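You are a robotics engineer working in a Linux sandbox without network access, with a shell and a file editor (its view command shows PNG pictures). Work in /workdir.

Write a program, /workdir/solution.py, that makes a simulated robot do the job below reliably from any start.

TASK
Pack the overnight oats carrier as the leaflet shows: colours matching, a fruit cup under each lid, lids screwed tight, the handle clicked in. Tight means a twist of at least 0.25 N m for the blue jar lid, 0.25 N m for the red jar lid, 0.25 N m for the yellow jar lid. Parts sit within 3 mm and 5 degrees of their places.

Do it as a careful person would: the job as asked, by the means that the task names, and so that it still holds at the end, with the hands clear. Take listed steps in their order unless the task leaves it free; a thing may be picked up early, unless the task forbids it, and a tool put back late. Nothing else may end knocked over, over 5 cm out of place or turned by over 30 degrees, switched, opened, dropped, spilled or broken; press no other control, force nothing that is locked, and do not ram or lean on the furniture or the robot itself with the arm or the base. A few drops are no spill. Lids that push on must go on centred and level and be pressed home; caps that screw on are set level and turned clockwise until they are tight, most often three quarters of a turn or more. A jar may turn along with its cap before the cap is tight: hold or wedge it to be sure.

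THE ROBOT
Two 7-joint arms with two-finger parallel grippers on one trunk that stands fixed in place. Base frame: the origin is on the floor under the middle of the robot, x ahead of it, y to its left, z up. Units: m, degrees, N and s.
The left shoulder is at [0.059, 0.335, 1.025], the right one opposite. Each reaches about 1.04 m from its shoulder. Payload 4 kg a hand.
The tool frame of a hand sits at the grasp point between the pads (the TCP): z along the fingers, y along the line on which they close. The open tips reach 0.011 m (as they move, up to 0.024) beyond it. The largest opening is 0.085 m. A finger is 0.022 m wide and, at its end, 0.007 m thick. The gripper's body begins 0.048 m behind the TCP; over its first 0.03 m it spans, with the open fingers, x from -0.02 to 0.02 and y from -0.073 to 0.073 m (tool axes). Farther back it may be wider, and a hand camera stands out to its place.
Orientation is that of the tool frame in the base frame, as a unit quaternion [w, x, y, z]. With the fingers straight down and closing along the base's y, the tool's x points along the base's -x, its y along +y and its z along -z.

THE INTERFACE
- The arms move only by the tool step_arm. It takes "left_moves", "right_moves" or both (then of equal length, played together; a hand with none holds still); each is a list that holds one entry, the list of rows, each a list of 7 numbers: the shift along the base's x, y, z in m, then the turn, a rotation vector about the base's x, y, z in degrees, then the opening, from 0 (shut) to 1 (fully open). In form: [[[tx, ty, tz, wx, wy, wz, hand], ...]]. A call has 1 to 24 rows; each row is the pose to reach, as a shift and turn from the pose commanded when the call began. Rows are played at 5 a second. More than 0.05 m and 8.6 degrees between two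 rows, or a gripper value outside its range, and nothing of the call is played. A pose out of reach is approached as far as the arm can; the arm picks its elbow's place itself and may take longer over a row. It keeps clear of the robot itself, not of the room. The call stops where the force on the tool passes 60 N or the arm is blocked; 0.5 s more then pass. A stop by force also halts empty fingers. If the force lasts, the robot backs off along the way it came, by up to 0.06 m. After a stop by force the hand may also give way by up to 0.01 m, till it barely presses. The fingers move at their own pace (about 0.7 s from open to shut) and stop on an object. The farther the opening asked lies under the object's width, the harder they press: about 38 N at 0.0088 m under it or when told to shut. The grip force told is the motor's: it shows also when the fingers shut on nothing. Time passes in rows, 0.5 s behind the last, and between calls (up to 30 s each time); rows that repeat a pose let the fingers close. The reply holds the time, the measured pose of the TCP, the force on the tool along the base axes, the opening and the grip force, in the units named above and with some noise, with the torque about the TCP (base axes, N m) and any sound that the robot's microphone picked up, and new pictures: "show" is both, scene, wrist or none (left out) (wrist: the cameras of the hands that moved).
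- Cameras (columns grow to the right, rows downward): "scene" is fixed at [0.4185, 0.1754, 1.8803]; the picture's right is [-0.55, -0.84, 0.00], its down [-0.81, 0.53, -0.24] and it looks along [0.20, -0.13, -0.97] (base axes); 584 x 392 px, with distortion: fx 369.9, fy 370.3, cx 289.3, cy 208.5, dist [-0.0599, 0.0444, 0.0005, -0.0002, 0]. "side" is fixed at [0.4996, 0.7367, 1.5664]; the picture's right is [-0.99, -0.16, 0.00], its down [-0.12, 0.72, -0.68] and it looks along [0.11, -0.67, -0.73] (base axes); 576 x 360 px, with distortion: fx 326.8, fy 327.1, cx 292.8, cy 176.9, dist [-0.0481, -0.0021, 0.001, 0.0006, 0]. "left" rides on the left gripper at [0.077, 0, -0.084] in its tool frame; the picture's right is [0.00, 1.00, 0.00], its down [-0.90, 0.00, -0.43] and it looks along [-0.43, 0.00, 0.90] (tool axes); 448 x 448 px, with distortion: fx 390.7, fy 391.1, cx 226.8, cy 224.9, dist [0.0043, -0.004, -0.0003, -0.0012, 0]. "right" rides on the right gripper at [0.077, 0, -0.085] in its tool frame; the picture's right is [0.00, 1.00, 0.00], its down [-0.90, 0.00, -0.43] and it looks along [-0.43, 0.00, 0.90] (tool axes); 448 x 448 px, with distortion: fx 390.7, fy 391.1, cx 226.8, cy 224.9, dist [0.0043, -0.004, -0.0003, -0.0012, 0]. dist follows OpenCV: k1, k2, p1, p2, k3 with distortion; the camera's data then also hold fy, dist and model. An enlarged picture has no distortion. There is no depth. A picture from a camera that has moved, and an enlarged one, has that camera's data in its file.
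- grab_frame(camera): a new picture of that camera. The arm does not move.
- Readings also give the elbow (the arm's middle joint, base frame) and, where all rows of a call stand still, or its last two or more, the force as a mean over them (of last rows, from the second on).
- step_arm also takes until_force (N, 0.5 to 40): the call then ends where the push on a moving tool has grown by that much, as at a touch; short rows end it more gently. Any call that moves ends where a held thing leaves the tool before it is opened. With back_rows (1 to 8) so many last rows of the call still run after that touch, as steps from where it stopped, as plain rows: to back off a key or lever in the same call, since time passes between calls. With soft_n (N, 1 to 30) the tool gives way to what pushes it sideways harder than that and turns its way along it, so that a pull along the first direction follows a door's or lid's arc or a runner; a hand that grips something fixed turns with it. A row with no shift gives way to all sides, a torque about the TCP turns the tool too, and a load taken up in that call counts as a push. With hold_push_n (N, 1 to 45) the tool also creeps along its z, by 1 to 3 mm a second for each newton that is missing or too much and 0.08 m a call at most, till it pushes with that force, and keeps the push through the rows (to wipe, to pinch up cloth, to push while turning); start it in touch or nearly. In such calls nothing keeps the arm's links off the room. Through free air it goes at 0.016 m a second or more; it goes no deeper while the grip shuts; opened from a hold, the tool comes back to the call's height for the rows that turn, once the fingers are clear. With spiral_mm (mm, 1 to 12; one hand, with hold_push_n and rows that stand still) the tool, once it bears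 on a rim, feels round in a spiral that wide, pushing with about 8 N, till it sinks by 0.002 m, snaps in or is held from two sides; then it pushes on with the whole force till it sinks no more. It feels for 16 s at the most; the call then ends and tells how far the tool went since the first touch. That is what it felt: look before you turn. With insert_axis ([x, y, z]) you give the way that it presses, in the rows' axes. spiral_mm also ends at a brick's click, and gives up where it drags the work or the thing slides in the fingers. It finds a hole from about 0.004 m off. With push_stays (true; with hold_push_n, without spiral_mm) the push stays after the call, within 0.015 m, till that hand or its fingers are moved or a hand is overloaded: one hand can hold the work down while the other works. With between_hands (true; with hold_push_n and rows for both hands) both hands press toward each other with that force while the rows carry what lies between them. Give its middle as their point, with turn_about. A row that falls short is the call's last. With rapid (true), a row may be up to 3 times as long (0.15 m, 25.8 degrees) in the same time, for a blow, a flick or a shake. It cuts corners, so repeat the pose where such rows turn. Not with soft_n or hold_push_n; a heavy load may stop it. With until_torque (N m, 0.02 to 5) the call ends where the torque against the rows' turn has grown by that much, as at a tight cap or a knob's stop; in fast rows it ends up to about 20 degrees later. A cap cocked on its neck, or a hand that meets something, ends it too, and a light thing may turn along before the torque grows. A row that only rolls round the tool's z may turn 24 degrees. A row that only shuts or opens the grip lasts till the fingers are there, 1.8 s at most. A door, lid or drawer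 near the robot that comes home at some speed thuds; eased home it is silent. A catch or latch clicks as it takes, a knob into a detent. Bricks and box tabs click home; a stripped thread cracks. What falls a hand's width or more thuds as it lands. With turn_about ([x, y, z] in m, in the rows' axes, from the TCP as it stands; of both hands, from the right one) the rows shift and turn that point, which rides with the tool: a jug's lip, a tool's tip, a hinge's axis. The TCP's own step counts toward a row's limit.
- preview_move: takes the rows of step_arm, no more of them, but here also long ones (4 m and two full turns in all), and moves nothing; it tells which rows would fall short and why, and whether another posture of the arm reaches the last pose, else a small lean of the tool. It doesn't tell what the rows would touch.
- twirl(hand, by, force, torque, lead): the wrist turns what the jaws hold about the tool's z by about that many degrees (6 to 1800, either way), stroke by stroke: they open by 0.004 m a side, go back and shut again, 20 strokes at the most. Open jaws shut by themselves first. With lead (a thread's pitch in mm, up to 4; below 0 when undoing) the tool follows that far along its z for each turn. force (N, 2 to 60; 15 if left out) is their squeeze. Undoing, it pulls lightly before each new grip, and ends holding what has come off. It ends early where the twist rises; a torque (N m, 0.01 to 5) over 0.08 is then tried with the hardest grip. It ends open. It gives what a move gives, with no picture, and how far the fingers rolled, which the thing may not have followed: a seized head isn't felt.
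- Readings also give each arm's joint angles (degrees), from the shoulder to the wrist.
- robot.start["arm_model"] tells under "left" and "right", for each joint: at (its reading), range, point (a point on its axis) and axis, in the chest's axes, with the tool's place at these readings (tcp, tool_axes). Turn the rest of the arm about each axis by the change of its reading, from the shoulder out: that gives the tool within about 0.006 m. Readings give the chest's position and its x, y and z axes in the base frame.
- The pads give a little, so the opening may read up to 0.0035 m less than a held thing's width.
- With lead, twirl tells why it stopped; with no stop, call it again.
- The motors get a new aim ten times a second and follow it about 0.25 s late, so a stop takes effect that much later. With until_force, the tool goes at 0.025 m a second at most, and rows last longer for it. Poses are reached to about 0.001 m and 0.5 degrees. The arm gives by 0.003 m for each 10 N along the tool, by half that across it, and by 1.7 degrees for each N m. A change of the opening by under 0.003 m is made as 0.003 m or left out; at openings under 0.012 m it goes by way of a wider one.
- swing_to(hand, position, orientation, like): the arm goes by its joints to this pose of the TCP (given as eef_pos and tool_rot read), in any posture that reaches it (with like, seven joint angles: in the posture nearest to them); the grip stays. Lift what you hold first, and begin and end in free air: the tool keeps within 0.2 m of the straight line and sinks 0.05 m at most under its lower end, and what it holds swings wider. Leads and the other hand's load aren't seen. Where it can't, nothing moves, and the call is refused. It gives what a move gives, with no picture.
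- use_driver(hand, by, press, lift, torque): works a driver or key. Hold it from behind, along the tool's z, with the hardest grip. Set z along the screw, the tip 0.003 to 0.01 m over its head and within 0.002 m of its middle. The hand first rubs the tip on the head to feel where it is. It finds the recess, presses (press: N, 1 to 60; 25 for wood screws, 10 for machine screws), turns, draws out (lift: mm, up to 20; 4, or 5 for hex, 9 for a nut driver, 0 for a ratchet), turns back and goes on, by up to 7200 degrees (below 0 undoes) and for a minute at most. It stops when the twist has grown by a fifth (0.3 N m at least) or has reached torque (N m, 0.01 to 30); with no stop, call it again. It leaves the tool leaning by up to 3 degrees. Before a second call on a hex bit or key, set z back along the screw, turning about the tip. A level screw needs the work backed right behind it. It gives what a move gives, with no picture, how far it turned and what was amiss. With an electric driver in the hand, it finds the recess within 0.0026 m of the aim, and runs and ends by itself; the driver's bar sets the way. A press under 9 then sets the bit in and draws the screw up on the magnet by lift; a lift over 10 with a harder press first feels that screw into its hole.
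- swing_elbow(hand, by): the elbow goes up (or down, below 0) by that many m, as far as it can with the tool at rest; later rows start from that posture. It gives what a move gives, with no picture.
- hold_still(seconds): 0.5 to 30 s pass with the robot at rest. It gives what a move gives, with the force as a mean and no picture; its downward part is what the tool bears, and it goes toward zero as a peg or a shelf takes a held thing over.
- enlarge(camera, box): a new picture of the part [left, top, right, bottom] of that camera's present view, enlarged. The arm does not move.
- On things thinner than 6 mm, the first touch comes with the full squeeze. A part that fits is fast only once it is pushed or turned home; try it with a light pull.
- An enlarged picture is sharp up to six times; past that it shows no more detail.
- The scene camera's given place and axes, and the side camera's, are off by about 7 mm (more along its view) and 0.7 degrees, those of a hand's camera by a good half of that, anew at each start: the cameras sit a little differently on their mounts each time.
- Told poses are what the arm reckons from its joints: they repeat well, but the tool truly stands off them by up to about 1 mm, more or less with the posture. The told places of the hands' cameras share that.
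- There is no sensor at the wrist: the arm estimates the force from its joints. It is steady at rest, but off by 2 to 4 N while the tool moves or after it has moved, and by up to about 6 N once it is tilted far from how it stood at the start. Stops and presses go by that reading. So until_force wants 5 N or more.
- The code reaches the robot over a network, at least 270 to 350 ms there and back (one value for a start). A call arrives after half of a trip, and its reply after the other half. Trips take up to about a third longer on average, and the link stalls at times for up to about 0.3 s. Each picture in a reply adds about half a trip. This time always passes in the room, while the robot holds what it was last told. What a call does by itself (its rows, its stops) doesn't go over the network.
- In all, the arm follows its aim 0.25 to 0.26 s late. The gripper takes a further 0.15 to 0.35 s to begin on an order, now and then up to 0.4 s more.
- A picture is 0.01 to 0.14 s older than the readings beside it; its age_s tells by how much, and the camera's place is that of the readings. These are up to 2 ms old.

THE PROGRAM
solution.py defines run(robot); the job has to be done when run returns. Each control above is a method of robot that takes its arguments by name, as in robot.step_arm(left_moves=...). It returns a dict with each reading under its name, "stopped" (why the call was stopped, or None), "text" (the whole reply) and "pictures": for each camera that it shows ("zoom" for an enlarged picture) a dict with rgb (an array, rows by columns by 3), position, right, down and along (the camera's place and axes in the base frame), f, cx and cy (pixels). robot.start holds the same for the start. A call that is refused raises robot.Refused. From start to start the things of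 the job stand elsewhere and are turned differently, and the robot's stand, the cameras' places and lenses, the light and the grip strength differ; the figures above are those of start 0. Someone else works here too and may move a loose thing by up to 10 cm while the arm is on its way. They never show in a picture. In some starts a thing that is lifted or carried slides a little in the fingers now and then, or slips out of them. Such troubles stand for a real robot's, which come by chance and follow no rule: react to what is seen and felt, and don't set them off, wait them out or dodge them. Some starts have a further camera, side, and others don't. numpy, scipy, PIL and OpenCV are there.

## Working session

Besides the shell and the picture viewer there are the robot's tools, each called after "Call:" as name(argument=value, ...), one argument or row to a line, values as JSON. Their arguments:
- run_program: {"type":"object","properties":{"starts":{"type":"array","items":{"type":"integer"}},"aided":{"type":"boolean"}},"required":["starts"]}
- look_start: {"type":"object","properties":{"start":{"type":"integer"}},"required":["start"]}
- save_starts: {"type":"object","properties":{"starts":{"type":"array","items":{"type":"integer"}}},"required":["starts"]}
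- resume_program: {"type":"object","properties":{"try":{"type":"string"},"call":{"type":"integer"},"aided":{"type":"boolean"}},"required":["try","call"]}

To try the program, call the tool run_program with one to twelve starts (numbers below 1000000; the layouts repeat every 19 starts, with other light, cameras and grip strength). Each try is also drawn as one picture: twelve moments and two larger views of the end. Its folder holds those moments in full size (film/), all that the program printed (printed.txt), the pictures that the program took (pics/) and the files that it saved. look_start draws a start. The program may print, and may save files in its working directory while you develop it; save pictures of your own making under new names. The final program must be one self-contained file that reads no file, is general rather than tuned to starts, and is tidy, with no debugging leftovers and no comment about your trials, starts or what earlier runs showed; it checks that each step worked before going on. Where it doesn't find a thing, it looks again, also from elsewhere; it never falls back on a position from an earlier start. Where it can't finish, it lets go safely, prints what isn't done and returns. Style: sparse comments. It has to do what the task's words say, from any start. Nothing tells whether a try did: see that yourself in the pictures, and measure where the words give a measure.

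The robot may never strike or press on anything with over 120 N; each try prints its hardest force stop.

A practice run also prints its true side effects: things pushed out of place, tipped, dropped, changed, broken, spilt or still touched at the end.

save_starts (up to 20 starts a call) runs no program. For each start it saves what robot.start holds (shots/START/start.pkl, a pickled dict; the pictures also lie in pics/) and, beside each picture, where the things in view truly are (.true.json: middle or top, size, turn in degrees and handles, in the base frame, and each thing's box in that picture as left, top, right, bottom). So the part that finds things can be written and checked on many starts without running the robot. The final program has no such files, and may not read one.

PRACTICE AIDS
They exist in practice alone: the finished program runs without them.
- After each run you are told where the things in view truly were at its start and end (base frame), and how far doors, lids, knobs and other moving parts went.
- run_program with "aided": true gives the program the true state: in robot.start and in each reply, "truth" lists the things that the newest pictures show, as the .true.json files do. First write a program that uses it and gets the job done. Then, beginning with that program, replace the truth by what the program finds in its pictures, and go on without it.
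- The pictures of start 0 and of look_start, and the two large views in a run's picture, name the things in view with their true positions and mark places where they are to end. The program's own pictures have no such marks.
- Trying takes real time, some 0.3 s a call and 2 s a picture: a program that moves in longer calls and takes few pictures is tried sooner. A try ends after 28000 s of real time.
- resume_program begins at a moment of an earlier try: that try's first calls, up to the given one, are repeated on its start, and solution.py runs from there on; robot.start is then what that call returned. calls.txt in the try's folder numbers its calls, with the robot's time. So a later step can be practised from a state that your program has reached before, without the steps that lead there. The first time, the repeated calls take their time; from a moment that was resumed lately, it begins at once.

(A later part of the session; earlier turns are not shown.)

```bash
cd /workdir && ls && wc -l src/* && cat src/a_base.py src/b_vision.py
```

```text
build.py
dev.py
fake.py
jars.pkl
mont.py
mounts.pkl
mounts2.pkl
off.py
old_base.py
out.txt
pics
runs
shapefit.py
shots
solution.py
src
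src_old
start0
t1.py
t10.py
t2.py
t3.py
t4.py
t5.py
t6.py
t7.py
t8.py
t9.py
v
  178 src/a_base.py
  233 src/b_vision.py
  181 src/c_arm.py
  172 src/d_parts.py
  124 src/e_find.py
  137 src/f_cell.py
   30 src/y_debug.py
    8 src/z_run.py
 1063 total
"""Pack the overnight oats carrier: jars, fruit cups, lids, ice packs, spoons, handle.

The hand cameras are calibrated on the carrier, and parts are located by fitting their outlines.
A planner picks grasps that suit both ends of a move, setting a part down on the way where it
has to be stood up or passed to the other hand. Poses are 4x4 matrices; units are m and degrees.
"""
import itertools

import cv2
import numpy as np
from scipy.optimize import least_squares
from scipy.spatial.transform import Rotation

HANDS = ('left', 'right')
X, Y, Z = np.eye(3)
MM = 0.001


# ---------------------------------------------------------------- geometry

def norm(v):
    return np.linalg.norm(v, axis=-1)


def unit(v):
    v = np.asarray(v, float)
    return v / np.maximum(norm(v), 1e-12)[..., None]


def dot(a, b):
    return np.sum(a * b, axis=-1)


def rot(axis, degrees):
    return Rotation.from_rotvec(np.multiply.outer(degrees, unit(axis)), degrees=True).as_matrix()


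def rotvec(R):
    return Rotation.from_matrix(R).as_rotvec(degrees=True)


def pose(R=np.eye(3), p=(0, 0, 0)):
    R, p = np.asarray(R, float), np.asarray(p, float)
    T = np.zeros(np.broadcast_shapes(R.shape[:-2], p.shape[:-1]) + (4, 4))
    T[..., :3, :3], T[..., :3, 3], T[..., 3, 3] = R, p, 1
    return T


def inv(T):
    return np.linalg.inv(T)


def place(T, points):
    return points @ np.swapaxes(T[..., :3, :3], -1, -2) + T[..., None, :3, 3]


def shifted(T, by):
    return pose(T[..., :3, :3], T[..., :3, 3] + by)


def nudged(T, twist):
    """T shifted by twist[:3] and turned about its own origin by twist[3:] (radians)."""
    return pose(Rotation.from_rotvec(twist[3:]).as_matrix() @ T[:3, :3], T[:3, 3] + twist[:3])


def twist_to(A, B):
    """The twist that nudges A onto B."""
    return np.r_[B[:3, 3] - A[:3, 3], np.radians(rotvec(B[:3, :3] @ A[:3, :3].T))]


def angle(a, b):
    return np.degrees(np.arccos(np.clip(dot(unit(a), unit(b)), -1, 1)))


def apart(A, B):
    return norm(A[:3, 3] - B[:3, 3]), norm(rotvec(A[:3, :3] @ B[:3, :3].T))


def heading(v):
    return np.degrees(np.arctan2(v[..., 1], v[..., 0]))


def wrap(degrees, period=360):
    return (degrees + period / 2) % period - period / 2


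def turned_onto(T, a, b):
    """T turned about its origin, by the least angle, so that direction a becomes b."""
    return pose(rot(np.cross(a, b) + 1e-12 * X, angle(a, b)) @ T[:3, :3], T[:3, 3])


class Solids:
    """Boxes, each cut by a cylinder round its own z: rows of (pose, half sizes, radius)."""

    def __init__(self, rows):
        self.rows = list(rows)
        self.frames = np.array([r[0] for r in self.rows]).reshape(-1, 4, 4)
        self.half = np.array([r[1] for r in self.rows], float).reshape(-1, 3)
        self.radius = np.array([r[2] for r in self.rows], float)

    def __add__(self, other):
        return Solids(self.rows + other.rows)

    def at(self, T):
        return Solids((T @ frame, half, radius) for frame, half, radius in self.rows)

    def scaled(self, factor):
        return Solids((pose(frame[:3, :3], frame[:3, 3] * factor), np.multiply(half, factor), radius * factor)
                      for frame, half, radius in self.rows)

    def corners(self, grow=0.0):
        """For each solid, points that span it."""
        ring = rot(Z, np.arange(0, 360, 22.5)) @ X
        spans = []
        for frame, half, radius in zip(self.frames, self.half + grow, self.radius + grow):
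            flat = np.clip(ring * 9, -half, half)
            flat = ring * radius if radius <= half[:2].min() else flat * np.minimum(1, radius / norm(flat))[:, None]
            spans.append(place(frame, np.vstack([flat + half * Z, flat - half * Z])))
        return spans

    def local(self, points, pick=slice(None)):
        frames = self.frames[pick]
        return (points - frames[:, None, :3, 3]) @ frames[:, :3, :3]

    def distances(self, points, pick=slice(None)):
        p = self.local(points, pick)
        x, y, z = np.moveaxis(np.abs(p) - self.half[pick, None], -1, 0)

        def join(a, b):
            return np.hypot(np.maximum(a, 0), np.maximum(b, 0)) + np.minimum(np.maximum(a, b), 0)
        flat = np.maximum(join(x, y), np.hypot(p[..., 0], p[..., 1]) - self.radius[pick, None])
        return join(flat, z)

    def clearance(self, balls, most=0.03):
        """Free gap of each set of balls (..., n, xyzr), counted up to most."""
        flat = balls.reshape(-1, 4)
        gaps = np.full(len(flat), float(most))
        extent = (np.abs(self.frames[:, :3, :3]) @ self.half[..., None])[..., 0] + most
        low, high = flat[:, :3] - flat[:, 3:], flat[:, :3] + flat[:, 3:]
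        start, end = self.frames[:, :3, 3] - extent, self.frames[:, :3, 3] + extent
        for i in np.flatnonzero(np.all((start < high.max(0)) & (end > low.min(0)), axis=1)):
            near = np.flatnonzero(low[:, 2] < end[i, 2])
            near = near[np.all((low[near] < end[i]) & (high[near] > start[i]), axis=1)]
            gaps[near] = np.minimum(gaps[near], self.distances(flat[near, :3], [i])[0] - flat[near, 3])
        return gaps.reshape(balls.shape[:-1]).min(-1)

    def hide(self, eye, points, slack=1.2 * MM):
        """Which points lie behind a solid, seen from eye."""
        if not self.rows or not len(points):
            return np.zeros(len(points), bool)
        o = self.local(eye[None])
        d = self.local(points) - o
        length = norm(d)
        d = d / length[..., None] + 1e-9
        half = self.half[:, None] - 0.2 * MM
        a, b = (-half - o) / d, (half - o) / d
        enter, leave = np.minimum(a, b).max(-1), np.maximum(a, b).min(-1)
        dd, od = dot(d[..., :2], d[..., :2]), dot(o[..., :2], d[..., :2])
        root = od ** 2 - dd * (dot(o[..., :2], o[..., :2]) - (self.radius[:, None] - 0.2 * MM) ** 2)
        span = np.sqrt(np.maximum(root, 0))
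        enter = np.maximum(enter, (-od - span) / dd)
        leave = np.minimum(leave, (-od + span) / dd)
        return np.any((root > 0) & (enter < leave) & (enter > 0) & (enter < length - slack), axis=0)


def block(half, centre=(0, 0, 0), radius=9e3, R=np.eye(3)):
    return pose(R, centre), half, radius


def post(radius, z0, z1, x=0.0, y=0.0):
    return block((radius, radius, (z1 - z0) / 2), (x, y, (z0 + z1) / 2), radius)


def rod(radius, a, b):
    a, b = np.array(a, float), np.array(b, float)
    return block((radius, radius, norm(b - a) / 2), (a + b) / 2, radius, turned_onto(np.eye(4), Z, b - a)[:3, :3])


# ---------------------------------------------------------------- outlines and their fit to pictures

PLAIN, RED, BLUE, YELLOW, CYAN, GREY, SLATE, LIGHT, DARK, OWN = range(10)
# Columns of an edge table: point, tangent, normals of both faces, outward direction, tint, crease flag.
POINT, TANGENT, FACE_A, FACE_B, OUT = (slice(i, i + 3) for i in range(0, 15, 3))
TINT, CREASE = 15, 16
COARSE, NEAR, FINE = (np.array(reaches) * MM for reaches in ((12, 8, 5, 3, 1.5), (6, 3, 1.5), (3, 1.5, 1)))


def rounded(hx, hy, r, n=5):
    """Corners of a rounded rectangle, anticlockwise."""
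    corners = []
    for k, (sx, sy) in enumerate(((1, 1), (-1, 1), (-1, -1), (1, -1))):
        a = np.radians(90 * k + np.linspace(0, 90, n + 1))
        corners += list(np.c_[sx * (hx - r) + r * np.cos(a), sy * (hy - r) + r * np.sin(a)])
    return np.array(corners)


def box(hx, hy, x=0.0, y=0.0):
    return np.array([(x + hx, y + hy), (x - hx, y + hy), (x - hx, y - hy), (x + hx, y - hy)])


def oval(rx, ry=None, x=0.0, y=0.0, n=40):
    a = np.linspace(0, 2 * np.pi, n, endpoint=False)
    return np.c_[x + rx * np.cos(a), y + (ry or rx) * np.sin(a)]


def edge_rows(*columns):
    n = len(columns[0])
    return np.hstack([np.broadcast_to(c, (n, 3 if i < 5 else 1)) for i, c in enumerate(columns)])


def wall_normals(shape):
    sides = np.c_[np.roll(shape, -1, 0) - shape, np.zeros(len(shape))]
    return sides, unit(np.cross(sides, Z))


def rim(shape, z, up, tint, crease=False, hollow=False, painted=False, step=3.0):
    """The edge where a prism's wall meets its top (up 1) or bottom (up -1)."""
    sides, normals = wall_normals(shape)
    counts = np.maximum(1, np.round(norm(sides) / step)).astype(int)
    i = np.repeat(np.arange(len(shape)), counts)
    t = np.concatenate([(np.arange(c) + 0.5) / c for c in counts])[:, None]
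    wall = normals[i] * (-1 if hollow else 1)
    points = np.c_[shape, np.full(len(shape), z)][i] + sides[i] * t
    if painted:
        return edge_rows(points, unit(sides[i]), wall, 0 * Z, up * Z, tint, 0)
    return edge_rows(points, unit(sides[i]), wall, up * Z, wall + up * Z, tint, crease)


def flanks(shape, z0, z1, tint, step=3.0):
    """The upright edges of a prism."""
    after = wall_normals(shape)[1]
    before = np.roll(after, 1, 0)
    n = max(2, round((z1 - z0) / step))
    return np.vstack([edge_rows(np.c_[shape, np.full(len(shape), z)], Z, before, after, before + after, tint, 0)
                      for z in z0 + (z1 - z0) * (np.arange(n) + 0.5) / n])


def prism(shape, z0, z1, tint, crease=False):
    return np.vstack([rim(shape, z0, -1, tint), rim(shape, z1, 1, tint, crease), flanks(shape, z0, z1, tint)])


def moved_edges(T, edges):
    out = edges.copy()
    out[:, :15] = (edges[:, :15].reshape(-1, 5, 3) @ T[:3, :3].T).reshape(-1, 15)
    out[:, POINT] += T[:3, 3]
    return out


def is_tinted(edges):
    return (edges[:, TINT] > PLAIN) & (edges[:, TINT] < LIGHT)


def ramp(value, low, high):
    return np.clip((value - low) / (high - low), 0, 1)


class Outline:
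    """The edges of a thing, and the solids with which it blocks the sight."""

    def __init__(self, edges, opaque, on_hand=False):
        self.edges, self.opaque, self.on_hand = edges, opaque, on_hand


class View:
    """An enlarged picture from a hand camera, with how much each pixel looks like each tint."""

    def __init__(self, picture, arm):
        self.arm, self.tool, self.gap = arm, arm.pose, arm.gap
        self.told = pose(np.column_stack([picture[k] for k in ('right', 'down', 'along')]), picture['position'])
        self.f, self.centre = picture['f'], np.array([picture['cx'], picture['cy']])
        self.rgb = cv2.GaussianBlur(picture['rgb'].astype(np.float32), (0, 0), 0.7)
        self.size = np.array(self.rgb.shape[1::-1])
        red, green, blue = np.moveaxis(np.log(cv2.GaussianBlur(self.rgb, (0, 0), 0.6) + 15), -1, 0)
        u, v = red - green, blue - green
        yellow = -v - 1.7 * u
        wood = (u > 0) & (u < 0.35) & (v < -0.08) & (v > -0.6)
        if wood.mean() > 0.05:
            yellow -= np.clip(np.percentile(yellow[wood], 65), -0.15, 0.2)
        grey = ramp(v - u, -0.26, -0.14)
        self.tints = np.array([0 * u, ramp(u + 0.3 * np.minimum(v, 0), 0.35, 0.6), ramp(v - 0.3 * u, 0.22, 0.42),
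                               ramp(np.minimum(yellow, -v - 0.2), 0.12, 0.32), ramp(-u - np.maximum(v, 0), 0.15, 0.3),
                               grey, grey * ramp(np.percentile(red, 75) - red, 0.2, 0.4)])
        self.recalibrate()

    def recalibrate(self):
        self.pose = self.told @ self.arm.mount
        self.eye = self.pose[:3, 3]
        self.clear = np.ones(self.size[::-1], np.uint8)
        balls = moved_balls(self.tool, gripper_balls(self.gap))
        for centre, depth, radius in zip(*self.project(balls[:, :3]), balls[:, 3]):
            if depth > 0.045:
                cv2.circle(self.clear, tuple(centre.astype(int)), int(self.f * (radius * 1.1 + MM) / depth), 0, -1)

    def project(self, points):
        c = (points - self.eye) @ self.pose[:3, :3]
        return c[..., :2] / np.maximum(c[..., 2:], 1e-3) * self.f + self.centre, c[..., 2]

    def on_level(self, pixel, z):
        ray = self.pose[:3, :3] @ np.r_[(pixel - self.centre) / self.f, 1]
        return self.eye + ray * (z - self.eye[2]) / min(ray[2], -1e-3)

    def shows(self, points, on_hand=False):
        pixels, depth = self.project(points)
        inside = np.all((pixels > 4) & (pixels < self.size - 5), axis=-1) & (depth > 0.03)
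        column, row = np.clip(pixels, 0, self.size - 1).astype(int).T
        return inside & ((self.clear[row, column] > 0) | on_hand)

    def visible(self, outline, T, others):
        """The edges that this view should show of an outline at pose T."""
        sight = unit(place(inv(T), self.eye[None]) - outline.edges[:, POINT])
        a, b = dot(sight, outline.edges[:, FACE_A]), dot(sight, outline.edges[:, FACE_B])
        crease = (a > 0.1) & (b > 0.1) & (outline.edges[:, CREASE] > 0)
        keep = np.where(outline.edges[:, FACE_B].any(axis=1), (a > 0) != (b > 0), a > 0.2) | crease
        edges = moved_edges(T, outline.edges[keep])
        edges[crease[keep], TINT] = PLAIN
        edges = edges[self.shows(edges[:, POINT], outline.on_hand)]
        edges = edges[~outline.opaque.hide(place(inv(T), self.eye[None])[0], place(inv(T), edges[:, POINT]))]
        return edges[~others.hide(self.eye, edges[:, POINT])]

    def patches(self, tint, explained):
        """Outlines of the patches of a tint that lie outside the explained solids."""
        mask = (self.tints[tint] > 0.5).astype(np.uint8) & self.clear
        for corners in explained.corners(2 * MM):
            pixels, depth = self.project(corners)
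            if depth.min() > 0.02:
                cv2.fillConvexPoly(mask, cv2.convexHull(pixels.astype(np.int32)), 0)
        mask = cv2.morphologyEx(mask, cv2.MORPH_OPEN, np.ones((2, 2), np.uint8))
        contours = cv2.findContours(mask, cv2.RETR_EXTERNAL, cv2.CHAIN_APPROX_SIMPLE)[0]
        return [contour[:, 0] - 0.5 for contour in contours if cv2.contourArea(contour) > 80]

    def match(self, edges, reach, on_hand=False):
        """Search across each edge; gives normals, found pixels, weights and m per pixel."""
        pixels, depth = self.project(edges[:, POINT])
        tangent = unit(self.project(edges[:, POINT] + MM * edges[:, TANGENT])[0] - pixels)
        normal = tangent[:, ::-1] * [1, -1]
        normal[dot(self.project(edges[:, POINT] + MM * edges[:, OUT])[0] - pixels, normal) < 0] *= -1
        scale = np.median(depth) / self.f
        span = int(np.clip(reach / scale, 3, 70))
        steps = np.arange(-span - 3, span + 4)
        grid = (pixels[:, None] + normal[:, None] * steps[:, None]).astype(np.float32)

        def sample(image):
            return sum(cv2.remap(image, (grid + k * tangent[:, None]).astype(np.float32), None, cv2.INTER_LINEAR,
                                 borderMode=cv2.BORDER_REPLICATE) for k in (-1.5, 0, 1.5)) / 3
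        profile = sample(self.rgb)
        change = (profile[:, 4:-2] - profile[:, 2:-4]) / 2
        slope = norm(change)
        tint = edges[:, TINT].astype(int)
        fall = np.ones_like(slope)
        for t in np.unique(tint):
            if t in (LIGHT, DARK):
                fall[tint == t] = change[tint == t].sum(-1) * (1 if t == DARK else -1) > 0
            elif t != PLAIN:
                p = sample(self.tints[t])[tint == t]
                fall[tint == t] = (p[:, :-6] + p[:, 1:-5] - p[:, 5:-1] - p[:, 6:]) / 2
        peak = np.zeros_like(slope, bool)
        peak[:, 1:-1] = (slope[:, 1:-1] >= slope[:, :-2]) & (slope[:, 1:-1] > slope[:, 2:])
        free = (cv2.remap(self.clear, grid[:, 3:-3], None, cv2.INTER_NEAREST) > 0) | on_hand
        score = (peak & free & (fall > 0.3) & (slope > 3.5)) * np.minimum(fall, 0.7) * np.sqrt(slope)
        score = score * np.exp(-0.7 * (steps[3:-3] / span) ** 2)
        best, row = np.clip(score.argmax(1), 1, 2 * span - 1), np.arange(len(edges))
        a, b, c = slope[row, best - 1], slope[row, best], slope[row, best + 1]
        offset = best - span + np.clip(0.5 * (a - c) / np.minimum(a - 2 * b + c, -1e-6), -1, 1)
        weight = (score[row, best] > 0) * np.where(is_tinted(edges), 1, np.minimum(b / 20, 0.6))
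        return normal, pixels + normal * offset[:, None], weight, scale


class Fit:
    """A fitted pose, its information matrix, and how many of the edges due were found."""

    def __init__(self, T, information, counts):
        self.pose, self.information = T, information
        counts = np.array(counts, float).reshape(-1, 4)
        self.due, self.found, plain_due, plain_found = counts.sum(0)
        self.share = (self.found + plain_found / 2) / (self.due + plain_due / 2 + 4)
        self.evidence = 2 * (self.found + plain_found) - self.due - plain_due
        self.witnesses = int(np.sum((counts[:, 1] >= 8) & (counts[:, 1] > 0.4 * counts[:, 0])))


def fit_outline(outline, T, views, others, reaches, spread=(30, 30, 30, 30, 30, 30), axes=np.eye(3)):
    """Move T till the edges lie on the pictures'; spread (mm, degrees along axes) holds it near T."""
    start, frame = T, np.kron(np.eye(2), axes.T)
    stiffness = frame.T @ np.diag(np.r_[np.multiply(spread[:3], MM), np.radians(spread[3:])] ** -2.0) @ frame
    for reach in reaches:
        seen = []
        for view in views:
            edges = view.visible(outline, T, others)
            if reach > 3.5 * MM and is_tinted(edges).any():
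                edges = edges[is_tinted(edges)]
            if len(edges):
                seen.append((view, place(inv(T), edges[:, POINT]), is_tinted(edges),
                             *view.match(edges, reach, outline.on_hand)))
        for _ in range(3):
            H, g, counts = stiffness.copy(), stiffness @ twist_to(T, start), []
            for view, local, tinted, normal, found, weight, scale in seen:
                points = place(T, local)
                pixels, depth = view.project(points)
                error = dot(found - pixels, normal) * scale
                along = np.c_[normal, -dot(normal, pixels - view.centre) / view.f] @ view.pose[:3, :3].T
                along *= (view.f * scale / np.maximum(depth, 0.02))[:, None]
                J = np.c_[along, np.cross(points - T[:3, 3], along)]
                w = weight / (1 + (error / max(reach / 2.5, 0.8 * scale)) ** 2) ** 2
                w *= 20 / max(len(w), 60) / (0.1 * MM + 0.3 * scale) ** 2
                H += J.T @ (J * w[:, None])
                g += J.T @ (w * error)
                hit = (weight > 0) & (np.abs(error) < 0.6 * MM + 0.9 * scale)
                counts.append((tinted.sum(), hit[tinted].sum(), (~tinted).sum(), hit[~tinted].sum()))
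            T = nudged(T, np.linalg.solve(H, g))
    return Fit(T, H, counts)
```

```bash
cd /workdir && cat src/c_arm.py src/d_parts.py
```

```text
# ---------------------------------------------------------------- arms

UPPER_ARM, FOREARM, WRIST_TO_TCP = 0.4208, 0.3143, 0.3095
MAX_GAP = 0.0853
DOWN = np.diag([1.0, -1.0, -1.0])
CAMERA = pose(rot(Y, -25.5) @ rot(Z, 90), [0.077, 0, -0.085])
REST_JOINTS = [-20, 8, 0, 100, 0, 72, 20]


def tip_reach(gap):
    """How far the finger tips stand beyond the TCP at this opening."""
    return min(0.024, np.sqrt(0.05715 ** 2 - (gap / 2 - 0.005) ** 2) - 0.032)


def gripper_balls(gap):
    """The hand as balls (x, y, z, radius) in the tool frame."""
    g, tip = gap / 2 / MM, tip_reach(gap) / MM
    finger = [(x, g + 3.7, tip - back, 3.7) for x in (-7.6, 0, 7.6) for back in (3.5, 9.5, 15.5, 21.5, 27.5, 34)]
    finger += [(x, g + 7.5, tip - back, 5) for x in (-3, 3) for back in (11, 18, 25, 32)]
    finger += [(x, g + y, tip - back, 8) for x in (-7, 7) for y, back in ((8, 44), (16, 49), (24, 51))]
    for t in np.linspace(0.2, 1, 5):
        finger += [(x, (g + 24) * (1 - t) + (54 + g / 6) * t, (tip - 51) * (1 - t) - (60 + g / 1.8) * t, 9) for x in (-8, 8)]
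    for t in (0.3, 0.6):
        finger += [(x, (g + 8) * (1 - t) + 13 * t, (tip - 44) * (1 - t) - 75 * t, 8) for x in (-11.5, 11.5)]
    body = [(x, y, -58, 10) for x in (-9, 9) for y in (-14, 0, 14)]
    body += [(0, y, -82, 21) for y in (-42, -21, 0, 21, 42)]
    body += [(0, 0, -back, r) for back, r in ((122, 42), (150, 42), (190, 45), (230, 48), (270, 52), (310, 58))]
    body += [(79, 0, -99, 22), (53, 0, -113, 10)]
    body += [(-43, y, -back, 17) for y in (-13, 13) for back in (92, 110)]
    body += [(62, y, -150, 21) for y in (-32, 0, 32)]
    return np.array(finger + [(x, -y, z, r) for x, y, z, r in finger] + body) * MM


def moved_balls(T, balls):
    centres = place(T, balls[:, :3])
    return np.concatenate([centres, np.broadcast_to(balls[:, 3:], centres.shape[:-1] + (1,))], axis=-1)


def backed(T, by):
    return shifted(T, -by * T[..., :3, 2])


def yaw_and_lean(R):
    """Split a tool orientation into a turn about the vertical and a lean that turns with it."""
    q = Rotation.from_matrix(R @ DOWN).as_quat()
    yaw = wrap(2 * np.degrees(np.arctan2(q[2], q[3])))
    return yaw, rotvec(rot(Z, -yaw) @ R @ DOWN)


def blend(A, B, extra_turn=0, pivot=0.0, step=0.02):
    """Poses from A to B; the point pivot behind the TCP goes straight, and a level load stays level."""
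    (yaw_a, lean_a), (yaw_b, lean_b) = yaw_and_lean(A[:3, :3]), yaw_and_lean(B[:3, :3])
    turn = wrap(yaw_b - yaw_a) + extra_turn
    n = int(max(norm(A[:3, 3] - B[:3, 3]) / step, (abs(turn) + norm(lean_b - lean_a)) / (step * 300))) + 1
    t = np.linspace(0, 1, n + 1)[:, None]
    leans = Rotation.from_rotvec(lean_a * (1 - t) + lean_b * t, degrees=True).as_matrix()
    R = rot(Z, yaw_a + turn * t[:, 0]) @ leans @ DOWN
    return backed(pose(R, backed(A, pivot)[:3, 3] * (1 - t) + backed(B, pivot)[:3, 3] * t), -pivot)


def aim_camera(target, direction, distance, roll):
    """Tool poses whose camera looks at target; roll is the heading of the picture's top."""
    along = unit(direction)
    top = rot(Z, roll) @ X
    down = -unit(top - along * dot(top, along)[..., None])
    R = np.stack(np.broadcast_arrays(np.cross(down, along), down, along), axis=-1)
    return pose(R, target - along * distance) @ inv(CAMERA)


class Arm:
    """One arm: its reach, its readings and its basic moves."""

    def __init__(self, robot, name):
        self.robot, self.name = robot, name
        self.reading = robot.start
        self.shoulder = np.add(robot.start['chest position'], robot.start['arm_model'][name]['point'][0]) + 0.1284 * Z
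        self.side = np.sign(self.shoulder[1])
        self.rest = pose(DOWN, self.shoulder + [0.33, 0.12 * self.side, 0.03])
        self.opening = 1.0
        self.mount = np.eye(4)
        self.load = self.hold = None
        self.aim, self.trust = self.pose, 0

    def read(self, key):
        return np.array(self.reading[f'{self.name}_{key}'], float)

    @property
    def pose(self):
        return pose(Rotation.from_quat(np.roll(self.read('tool_rot'), -1)).as_matrix(), self.read('eef_pos'))

    @property
    def gap(self):
        return float(self.read('finger_gap'))

    def posture(self, T):
        """Shoulder to wrist distance and the three wrist joints, with the elbow up."""
        x, z = T[..., :3, 0], T[..., :3, 2]
        line = backed(T, WRIST_TO_TCP)[..., :3, 3] - self.shoulder
        reach, line = norm(line), unit(line)
        side = unit(np.cross(Z, line))
        c = np.clip((FOREARM ** 2 + reach ** 2 - UPPER_ARM ** 2) / (2 * FOREARM * reach), -1, 1)[..., None]
        fore = c * line - np.sqrt(1 - c ** 2) * np.cross(line, side)
        hinge = unit(np.cross(fore, z))
        twist = np.degrees(np.arctan2(dot(z, side), dot(z, np.cross(side, fore))))
        roll = np.degrees(np.arctan2(dot(x, hinge), dot(x, np.cross(z, hinge))))
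        return reach, twist, angle(fore, z), roll

    def strain(self, T):
        """0 in an easy posture, 1 at the edge of what the arm should be asked to do."""
        reach, twist, bend, roll = self.posture(T)
        return np.max([0 * reach, (reach - 0.64) / 0.085, (0.40 - reach) / 0.10, (np.abs(twist) - 60) / 45,
                       (35 - bend) / 20, (bend - 90) / 22, (np.abs(roll) - 110) / 48], axis=0)

    @property
    def solids(self):
        return Solids([block((25, 70, 50), (0, 0, -30)), block((85, 55, 45), (20, 0, -120)),
                       post(58, -370, -160)]).scaled(MM).at(self.pose)

    def call(self, control, **options):
        reply = getattr(self.robot, control)(**options)
        self.reading = {**self.reading, **reply}
        trace(self, control, options, reply)  #DBG
        return reply

    def snap(self):
        width = self.robot.start['pictures'][self.name]['rgb'].shape[1::-1]
        view = View(self.call('enlarge', camera=self.name, box=[0, 0, *width])['pictures']['zoom'], self)
        keep(view, self)  #DBG
        return view

    def resync(self):
        self.aim, self.trust = self.pose, 0

    def play(self, poses, **options):
        """One step_arm call through the poses; tells why it stopped, if it did."""
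        twists = [twist_to(self.aim, T) for T in poses]
        rows = [[*twist[:3].tolist(), *np.degrees(twist[3:]).tolist(), self.opening] for twist in twists]
        stopped = self.call('step_arm', **{f'{self.name}_moves': [rows]}, **options)['stopped']
        self.aim = poses[-1]
        off = apart(self.aim, self.pose)[0]
        if stopped or off > 4 * MM or 'hold_push_n' in options:
            self.resync()
        elif not options:
            # Rows count from the commanded pose, which isn't told: average the free moves' ends.
            self.trust = min(self.trust + 1, 6)
            self.aim = nudged(self.aim, twist_to(self.aim, self.pose) / self.trust)
        return stopped or ('fell short' if off > 0.015 else None)

    def follow(self, path, speed=0.04, **options):
        """Run along a path, easing in and out; speed is in m a row."""
        path = np.concatenate([self.aim[None], path])
        twists = np.array([twist_to(A, B) for A, B in zip(path, path[1:])])
        way = np.r_[0, np.cumsum(np.maximum(norm(twists[:, :3]) / speed, np.degrees(norm(twists[:, 3:])) / 7.5) + 1e-6)]
        steps = np.ones(int(way[-1] + 1.6))
        steps[[0, -1]] = 0.7 if len(steps) > 2 else 1
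        marks = np.interp(np.cumsum(steps) / steps.sum() * way[-1], way, np.arange(len(way)))
        poses = [nudged(path[i], twists[i] * (u - i)) for u in marks for i in [min(int(u), len(twists) - 1)]]
        for chunk in np.array_split(poses, (len(poses) + 22) // 23):
            first = np.degrees(norm(twist_to(self.aim, chunk[0])[3:])) > 8.3 or apart(self.aim, chunk[0])[0] > 0.048
            lead_in = [nudged(self.aim, twist_to(self.aim, chunk[0]) / 2)] * int(first)
            stopped = self.play([*lead_in, *chunk], **options)
            if stopped:
                return stopped
        return None

    def line(self, T, speed=0.02, **options):
        return self.follow(T[None], speed, **options)

    def set_gap(self, gap):
        self.opening = float(np.clip(gap / MAX_GAP, 0, 1))

    def grip(self, gap):
        self.set_gap(gap)
        self.play([self.aim] * 2)

    def swing_home(self):
        self.call('swing_to', hand=self.name, position=self.rest[:3, 3].tolist(), like=REST_JOINTS,
                  orientation=np.roll(Rotation.from_matrix(self.rest[:3, :3]).as_quat(), 1).tolist())
        self.resync()


# ---------------------------------------------------------------- the kit (sizes in mm)

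COLOURS = {'blue': BLUE, 'red': RED, 'yellow': YELLOW}
PITCH, FLOOR, POCKET_X, TUBE_X, SLOT_X, SLOT_Y, SOCKET_Y = 78, 6, -24, 23, 53, 48, 124
FINGER_ROOM = 3.5 * MM


def pinches(width, closing, approach, points, tilts, bites, cost=0.0):
    """Grasps (tool pose, width, cost) with the tips a bite beyond a point, tilted about the closing line."""
    grasps = []
    for point, tilt, bite, side in itertools.product(points, tilts, bites, (1, -1)):
        z = rot(closing, tilt) @ approach
        x = np.cross(closing, z)
        aside = 4 * np.sin(np.radians(2 * tilt)) * (bite < 8)
        centre = (point + z * bite - x * aside) * MM - z * tip_reach(width * MM)
        T = pose(np.column_stack([side * x, side * np.array(closing), z]), centre)
        grasps.append((T, width * MM, cost + (max(bites) - bite) / 30 + norm(np.subtract(point, points[0])) / 60))
    return grasps


class Kind:
    """A sort of part: how it looks, the room it takes, how it rests and how it may be held."""

    def __init__(self, edges, solids, opaque=None, centre=(0, 0, 0), turns=(np.eye(3),), rests=((Z, 360),),
                 twin=None, grasps=(), depth=0, squeeze=9, tint=OWN, holders=(), rank=0):
        self.edges = np.vstack(edges)
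        self.edges[:, POINT] *= MM
        self.solids, self.opaque = Solids(solids).scaled(MM), Solids(solids if opaque is None else opaque).scaled(MM)
        self.hull, self.rank = np.unique(np.vstack(self.solids.corners()).round(5), axis=0), rank
        self.balls = np.c_[self.hull, np.zeros(len(self.hull))]
        self.centre, self.depth, self.squeeze, self.tint = np.multiply(centre, MM), depth * MM, squeeze * MM, tint
        self.turns, self.holders = pose(np.array(turns)), Solids(holders).scaled(MM)
        self.rests = [(turned_onto(np.eye(4), up, Z), period) for up, period in rests]
        self.twin = None if twin is None else pose(rot(twin, 180), self.centre - rot(twin, 180) @ self.centre)
        kept = []
        for T, width, cost in grasps:
            alike = kept and np.abs(self.turns[:, None] @ np.array([k[0] for k in kept]) - T).max((2, 3)).min() < 1e-5
            if not alike and self.solids.clearance(moved_balls(T, gripper_balls(width + 2 * FINGER_ROOM))) > 2 * MM:
                kept.append((T, width, cost))
        self.grasps, self.widths, self.costs = (np.array([k[i] for k in kept]) for i in range(3))


def carrier_kind():
    edges, solids = [rim(box(70, 138), FLOOR, 1, DARK, step=9), rim(box(70, 138), 0, -1, DARK, step=9)], []

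    def pocket(hx, hy, x, y, tint):
        for z, up in ((26, 1), (FLOOR + 0.5, -1)):
            edges.append(rim(box(hx + 3, hy + 3, x, y), z, up, tint, step=5))
            edges.append(rim(box(hx, hy, x, y), z, up, tint, hollow=True, step=5))
        for s in (1, -1):
            solids.append(block((1.5, hy + 3, 13), (x + s * (hx + 1.5), y, 13)))
            solids.append(block((hx + 3, 1.5, 13), (x, y + s * (hy + 1.5), 13)))

    def tube(bore, x, y, z, tint):
        edges.append(prism(oval(10.5, None, x, y, 20), FLOOR + 0.5, z, tint))
        edges.append(rim(oval(bore, None, x, y, 16), z, 1, LIGHT, crease=True, hollow=True))
        solids.append(post(10.5, 0, z, x, y))
    for tint, row in zip(COLOURS.values(), (1, 0, -1)):
        pocket(26.2, 26.2, POCKET_X, row * PITCH, tint)
        tube(6.6, TUBE_X, row * PITCH, 34, tint)
    for side in (1, -1):
        pocket(10.1, 36.15, SLOT_X, side * SLOT_Y, LIGHT)
        tube(6.35, 0, side * SOCKET_Y, 28, LIGHT)
    return Kind(edges, solids + [block((70, 138, FLOOR / 2), (0, 0, FLOOR / 2))])


def jar_kind():
    band = rounded(25.2, 25.2, 8.4)
    return Kind([rim(band, 28, -1, OWN, painted=True), rim(band, 40, 1, OWN, painted=True), flanks(band, 28, 40, OWN),
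                 prism(rounded(23.1, 23.1, 7.7), 3, 46, PLAIN, crease=True)],
                [block((25.5, 25.5, 27.5), (0, 0, 27.5), 32.5), post(23.3, 55, 70)],
                opaque=[block((22.8, 22.8, 21.3), (0, 0, 24.5), 29), block((25, 25, 6), (0, 0, 34), 31.5)],
                centre=(0, 0, 34), turns=rot(Z, [0, 90, 180, 270]), rests=((Z, 90), (X, 360), (-Z, 90)), twin=X,
                grasps=pinches(50, Y, -Z, [(0, 0, 34), (0, 0, 42), (0, 0, 48)], range(-135, 136, 15), (16, 6)), depth=20, rank=2)


def cup_kind():
    return Kind([prism(oval(22.45), 14, 26, OWN, crease=True), rim(oval(20.6), 26, 1, PLAIN, crease=True, hollow=True),
                 flanks(oval(18), 0, 14, OWN), rim(oval(18), 0, -1, OWN)],
                [post(22.5, 14, 26), post(18, 0, 14)], centre=(0, 0, 15), turns=rot(Z, np.arange(0, 360, 15)),
                rests=((Z, 15), (-Z, 15), (rot(Y, -18) @ X, 360)), twin=X,
                grasps=pinches(45, Y, -Z, [(0, 0, 21), (0, 0, 22.5)], range(-135, 136, 15), (5.5,)), depth=14, squeeze=4, rank=1)


def lid_kind():
    return Kind([rim(oval(28.8), 0, -1, OWN), rim(oval(28.3), 28.5, 1, OWN, crease=True), flanks(oval(29), 2, 26, OWN),
                 rim(oval(24.5), 0, -1, PLAIN, crease=True, hollow=True)],
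                [post(29, 0, 29)], opaque=[post(28, 0.5, 28)], centre=(0, 0, 14.3), turns=rot(Z, np.arange(0, 360, 15)),
                rests=((Z, 15), (-Z, 15), (X, 360)), twin=X,
                grasps=pinches(57, Y, -Z, [(0, 0, 15), (0, 0, 19)], range(-135, 136, 15), (9, 5)), depth=14)


def pack_kind():
    half, r = np.array([35, 9, 29]), 2.5
    edges = [moved_edges(pose(np.roll(np.eye(3), k, 0)), flanks(rounded(a, b, r, 3), r - c, c - r, OWN))
             for k in range(3) for a, b, c in [np.roll(half, -k)]]
    around = range(-90, 91, 15)
    return Kind(edges, [block(half)], opaque=[block(half - 1)], turns=[np.eye(3), *rot(np.eye(3), 180)],
                rests=((Z, 180), (Y, 180), (X, 180)),
                grasps=pinches(18, Y, -Z, [(0, 0, 8), (0, 0, 14)], around, (8,))
                + pinches(70, X, -Z, [(0, 0, 6), (0, 0, 14)], around, (10, 3), 0.3)
                + pinches(58, Z, -X, [(6, 0, 0)], around, (10, 3), 0.3), depth=20)


def spoon_kind():
    bowl = pose(rot(Y, -90), (-3, 0, 87))
    return Kind([flanks(oval(6, n=24), 0, 62, OWN), rim(oval(6, n=16), 0, -1, OWN),
                 moved_edges(bowl, np.vstack([rim(oval(17, 12, n=30), 0, 1, OWN), rim(oval(17, 12, n=30), -1, -1, OWN)]))],
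                [post(6, 0, 72), block((3, 12, 17), (0, 0, 87))], opaque=[post(5.8, 0, 62), post(4, 62, 72)],
                centre=(0, 0, 55), rests=((Z, 360), (X, 360), (-X, 360)), twin=Z,
                grasps=pinches(6, X, -Z, [(0, 0, 88), (0, 0, 93)], range(-60, 61, 10), (10,))
                + pinches(12, Y, -Z, [(0, 0, 52)], range(-120, 121, 15), (5,), 1.0),
                depth=28, holders=[post(11, 0, 20)], rank=3)


def handle_kind():
    bend = [(0, SOCKET_Y - 30 + 30 * np.cos(a), 105 + 30 * np.sin(a)) for a in np.radians(np.linspace(0, 90, 5))]
    line = np.array([(0, SOCKET_Y, 0), *bend, (0, 45, 135)])
    tubes = [rod(6, a * flip, b * flip) for a, b in zip(line, line[1:]) for flip in ((1, 1, 1), (1, -1, 1))]
    sleeve = rod(10, (0, -45, 135), (0, 45, 135))
    edges = [moved_edges(frame, flanks(oval(6, n=24), -half[2], half[2], GREY, step=5)) for frame, half, _ in tubes]
    grasps = [grasp for roll in range(-90, 91, 10) for grasp in pinches(
        20, rot(Y, roll) @ X, rot(Y, roll) @ -Z, [(0, 0, 135)], (0, -20, 20), (12,), abs(roll) / 90)]
    return Kind(edges + [moved_edges(sleeve[0], prism(oval(10, n=24), -45, 45, SLATE))], tubes + [sleeve],
                centre=(0, 0, 135), turns=rot(Z, [0, 180]), rests=((Z, 180), (X, 360)), grasps=grasps, depth=22, tint=SLATE,
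                holders=[post(11, 0, 20, 0, side * SOCKET_Y) for side in (1, -1)], rank=4)


def pad_outline(gap):
    """The far edges and tips of both finger pads, in the tool frame."""
    pad = rim(rounded(11.2, 30, 5.6, 4), 0, 1, DARK, step=2)
    pad = pad[(pad[:, 1] > -4) & ((pad[:, 0] < 0) | (pad[:, 1] > 28))]
    pad[:, POINT], pad[:, OUT], pad[:, FACE_A], pad[:, FACE_B] = pad[:, POINT] * MM, pad[:, FACE_A], Z, -Z
    sides = [pose(rot(X, 90), (0, s * (gap / 2 + 0.2 * MM), tip_reach(gap) - 29.6 * MM)) for s in (1, -1)]
    return Outline(np.vstack([moved_edges(side, pad) for side in sides]), Solids([]), on_hand=True)


class Part(Outline):
    """One thing of the kit; seat is its place in the carrier's frame."""

    def __init__(self, name, kind, tint=None, seat=(0, 0, 0)):
        self.name, self.kind, self.tint = name, kind, tint or kind.tint
        super().__init__(kind.edges.copy(), kind.opaque)
        self.edges[self.edges[:, TINT] == OWN, TINT] = self.tint
        self.standing = Outline(self.edges[self.edges[:, 2] > 22 * MM], self.opaque) if kind.holders.rows else self
        self.seat = pose(p=np.multiply(seat, MM))
        self.pose = None
        self.packed = False

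    @property
    def middle(self):
        return place(self.pose, self.kind.centre[None])[0]

    @property
    def solids(self):
        return self.kind.solids.at(self.pose)


def kit():
    """The parts in the leaflet's order."""
    jar, cup, lid, pack, spoon = jar_kind(), cup_kind(), lid_kind(), pack_kind(), spoon_kind()

    def three(noun, kind, x, z):
        return [Part(f'{colour} {noun}', kind, tint, (x, row * PITCH, FLOOR + z))
                for (colour, tint), row in zip(COLOURS.items(), (1, 0, -1))]
    packs = [Part(f'{hand} ice pack', pack, CYAN, (SLOT_X, side * SLOT_Y, FLOOR + 29)) for hand, side in zip(HANDS, (1, -1))]
    for part in packs:
        part.seat[:3, :3] = rot(Z, 90)
    return (three('jar', jar, POCKET_X, 0) + three('cup', cup, POCKET_X, 56) + three('lid', lid, POCKET_X, 56) + packs
            + three('spoon', spoon, TUBE_X, 0) + [Part('handle', handle_kind(), seat=(0, 0, FLOOR))])
```

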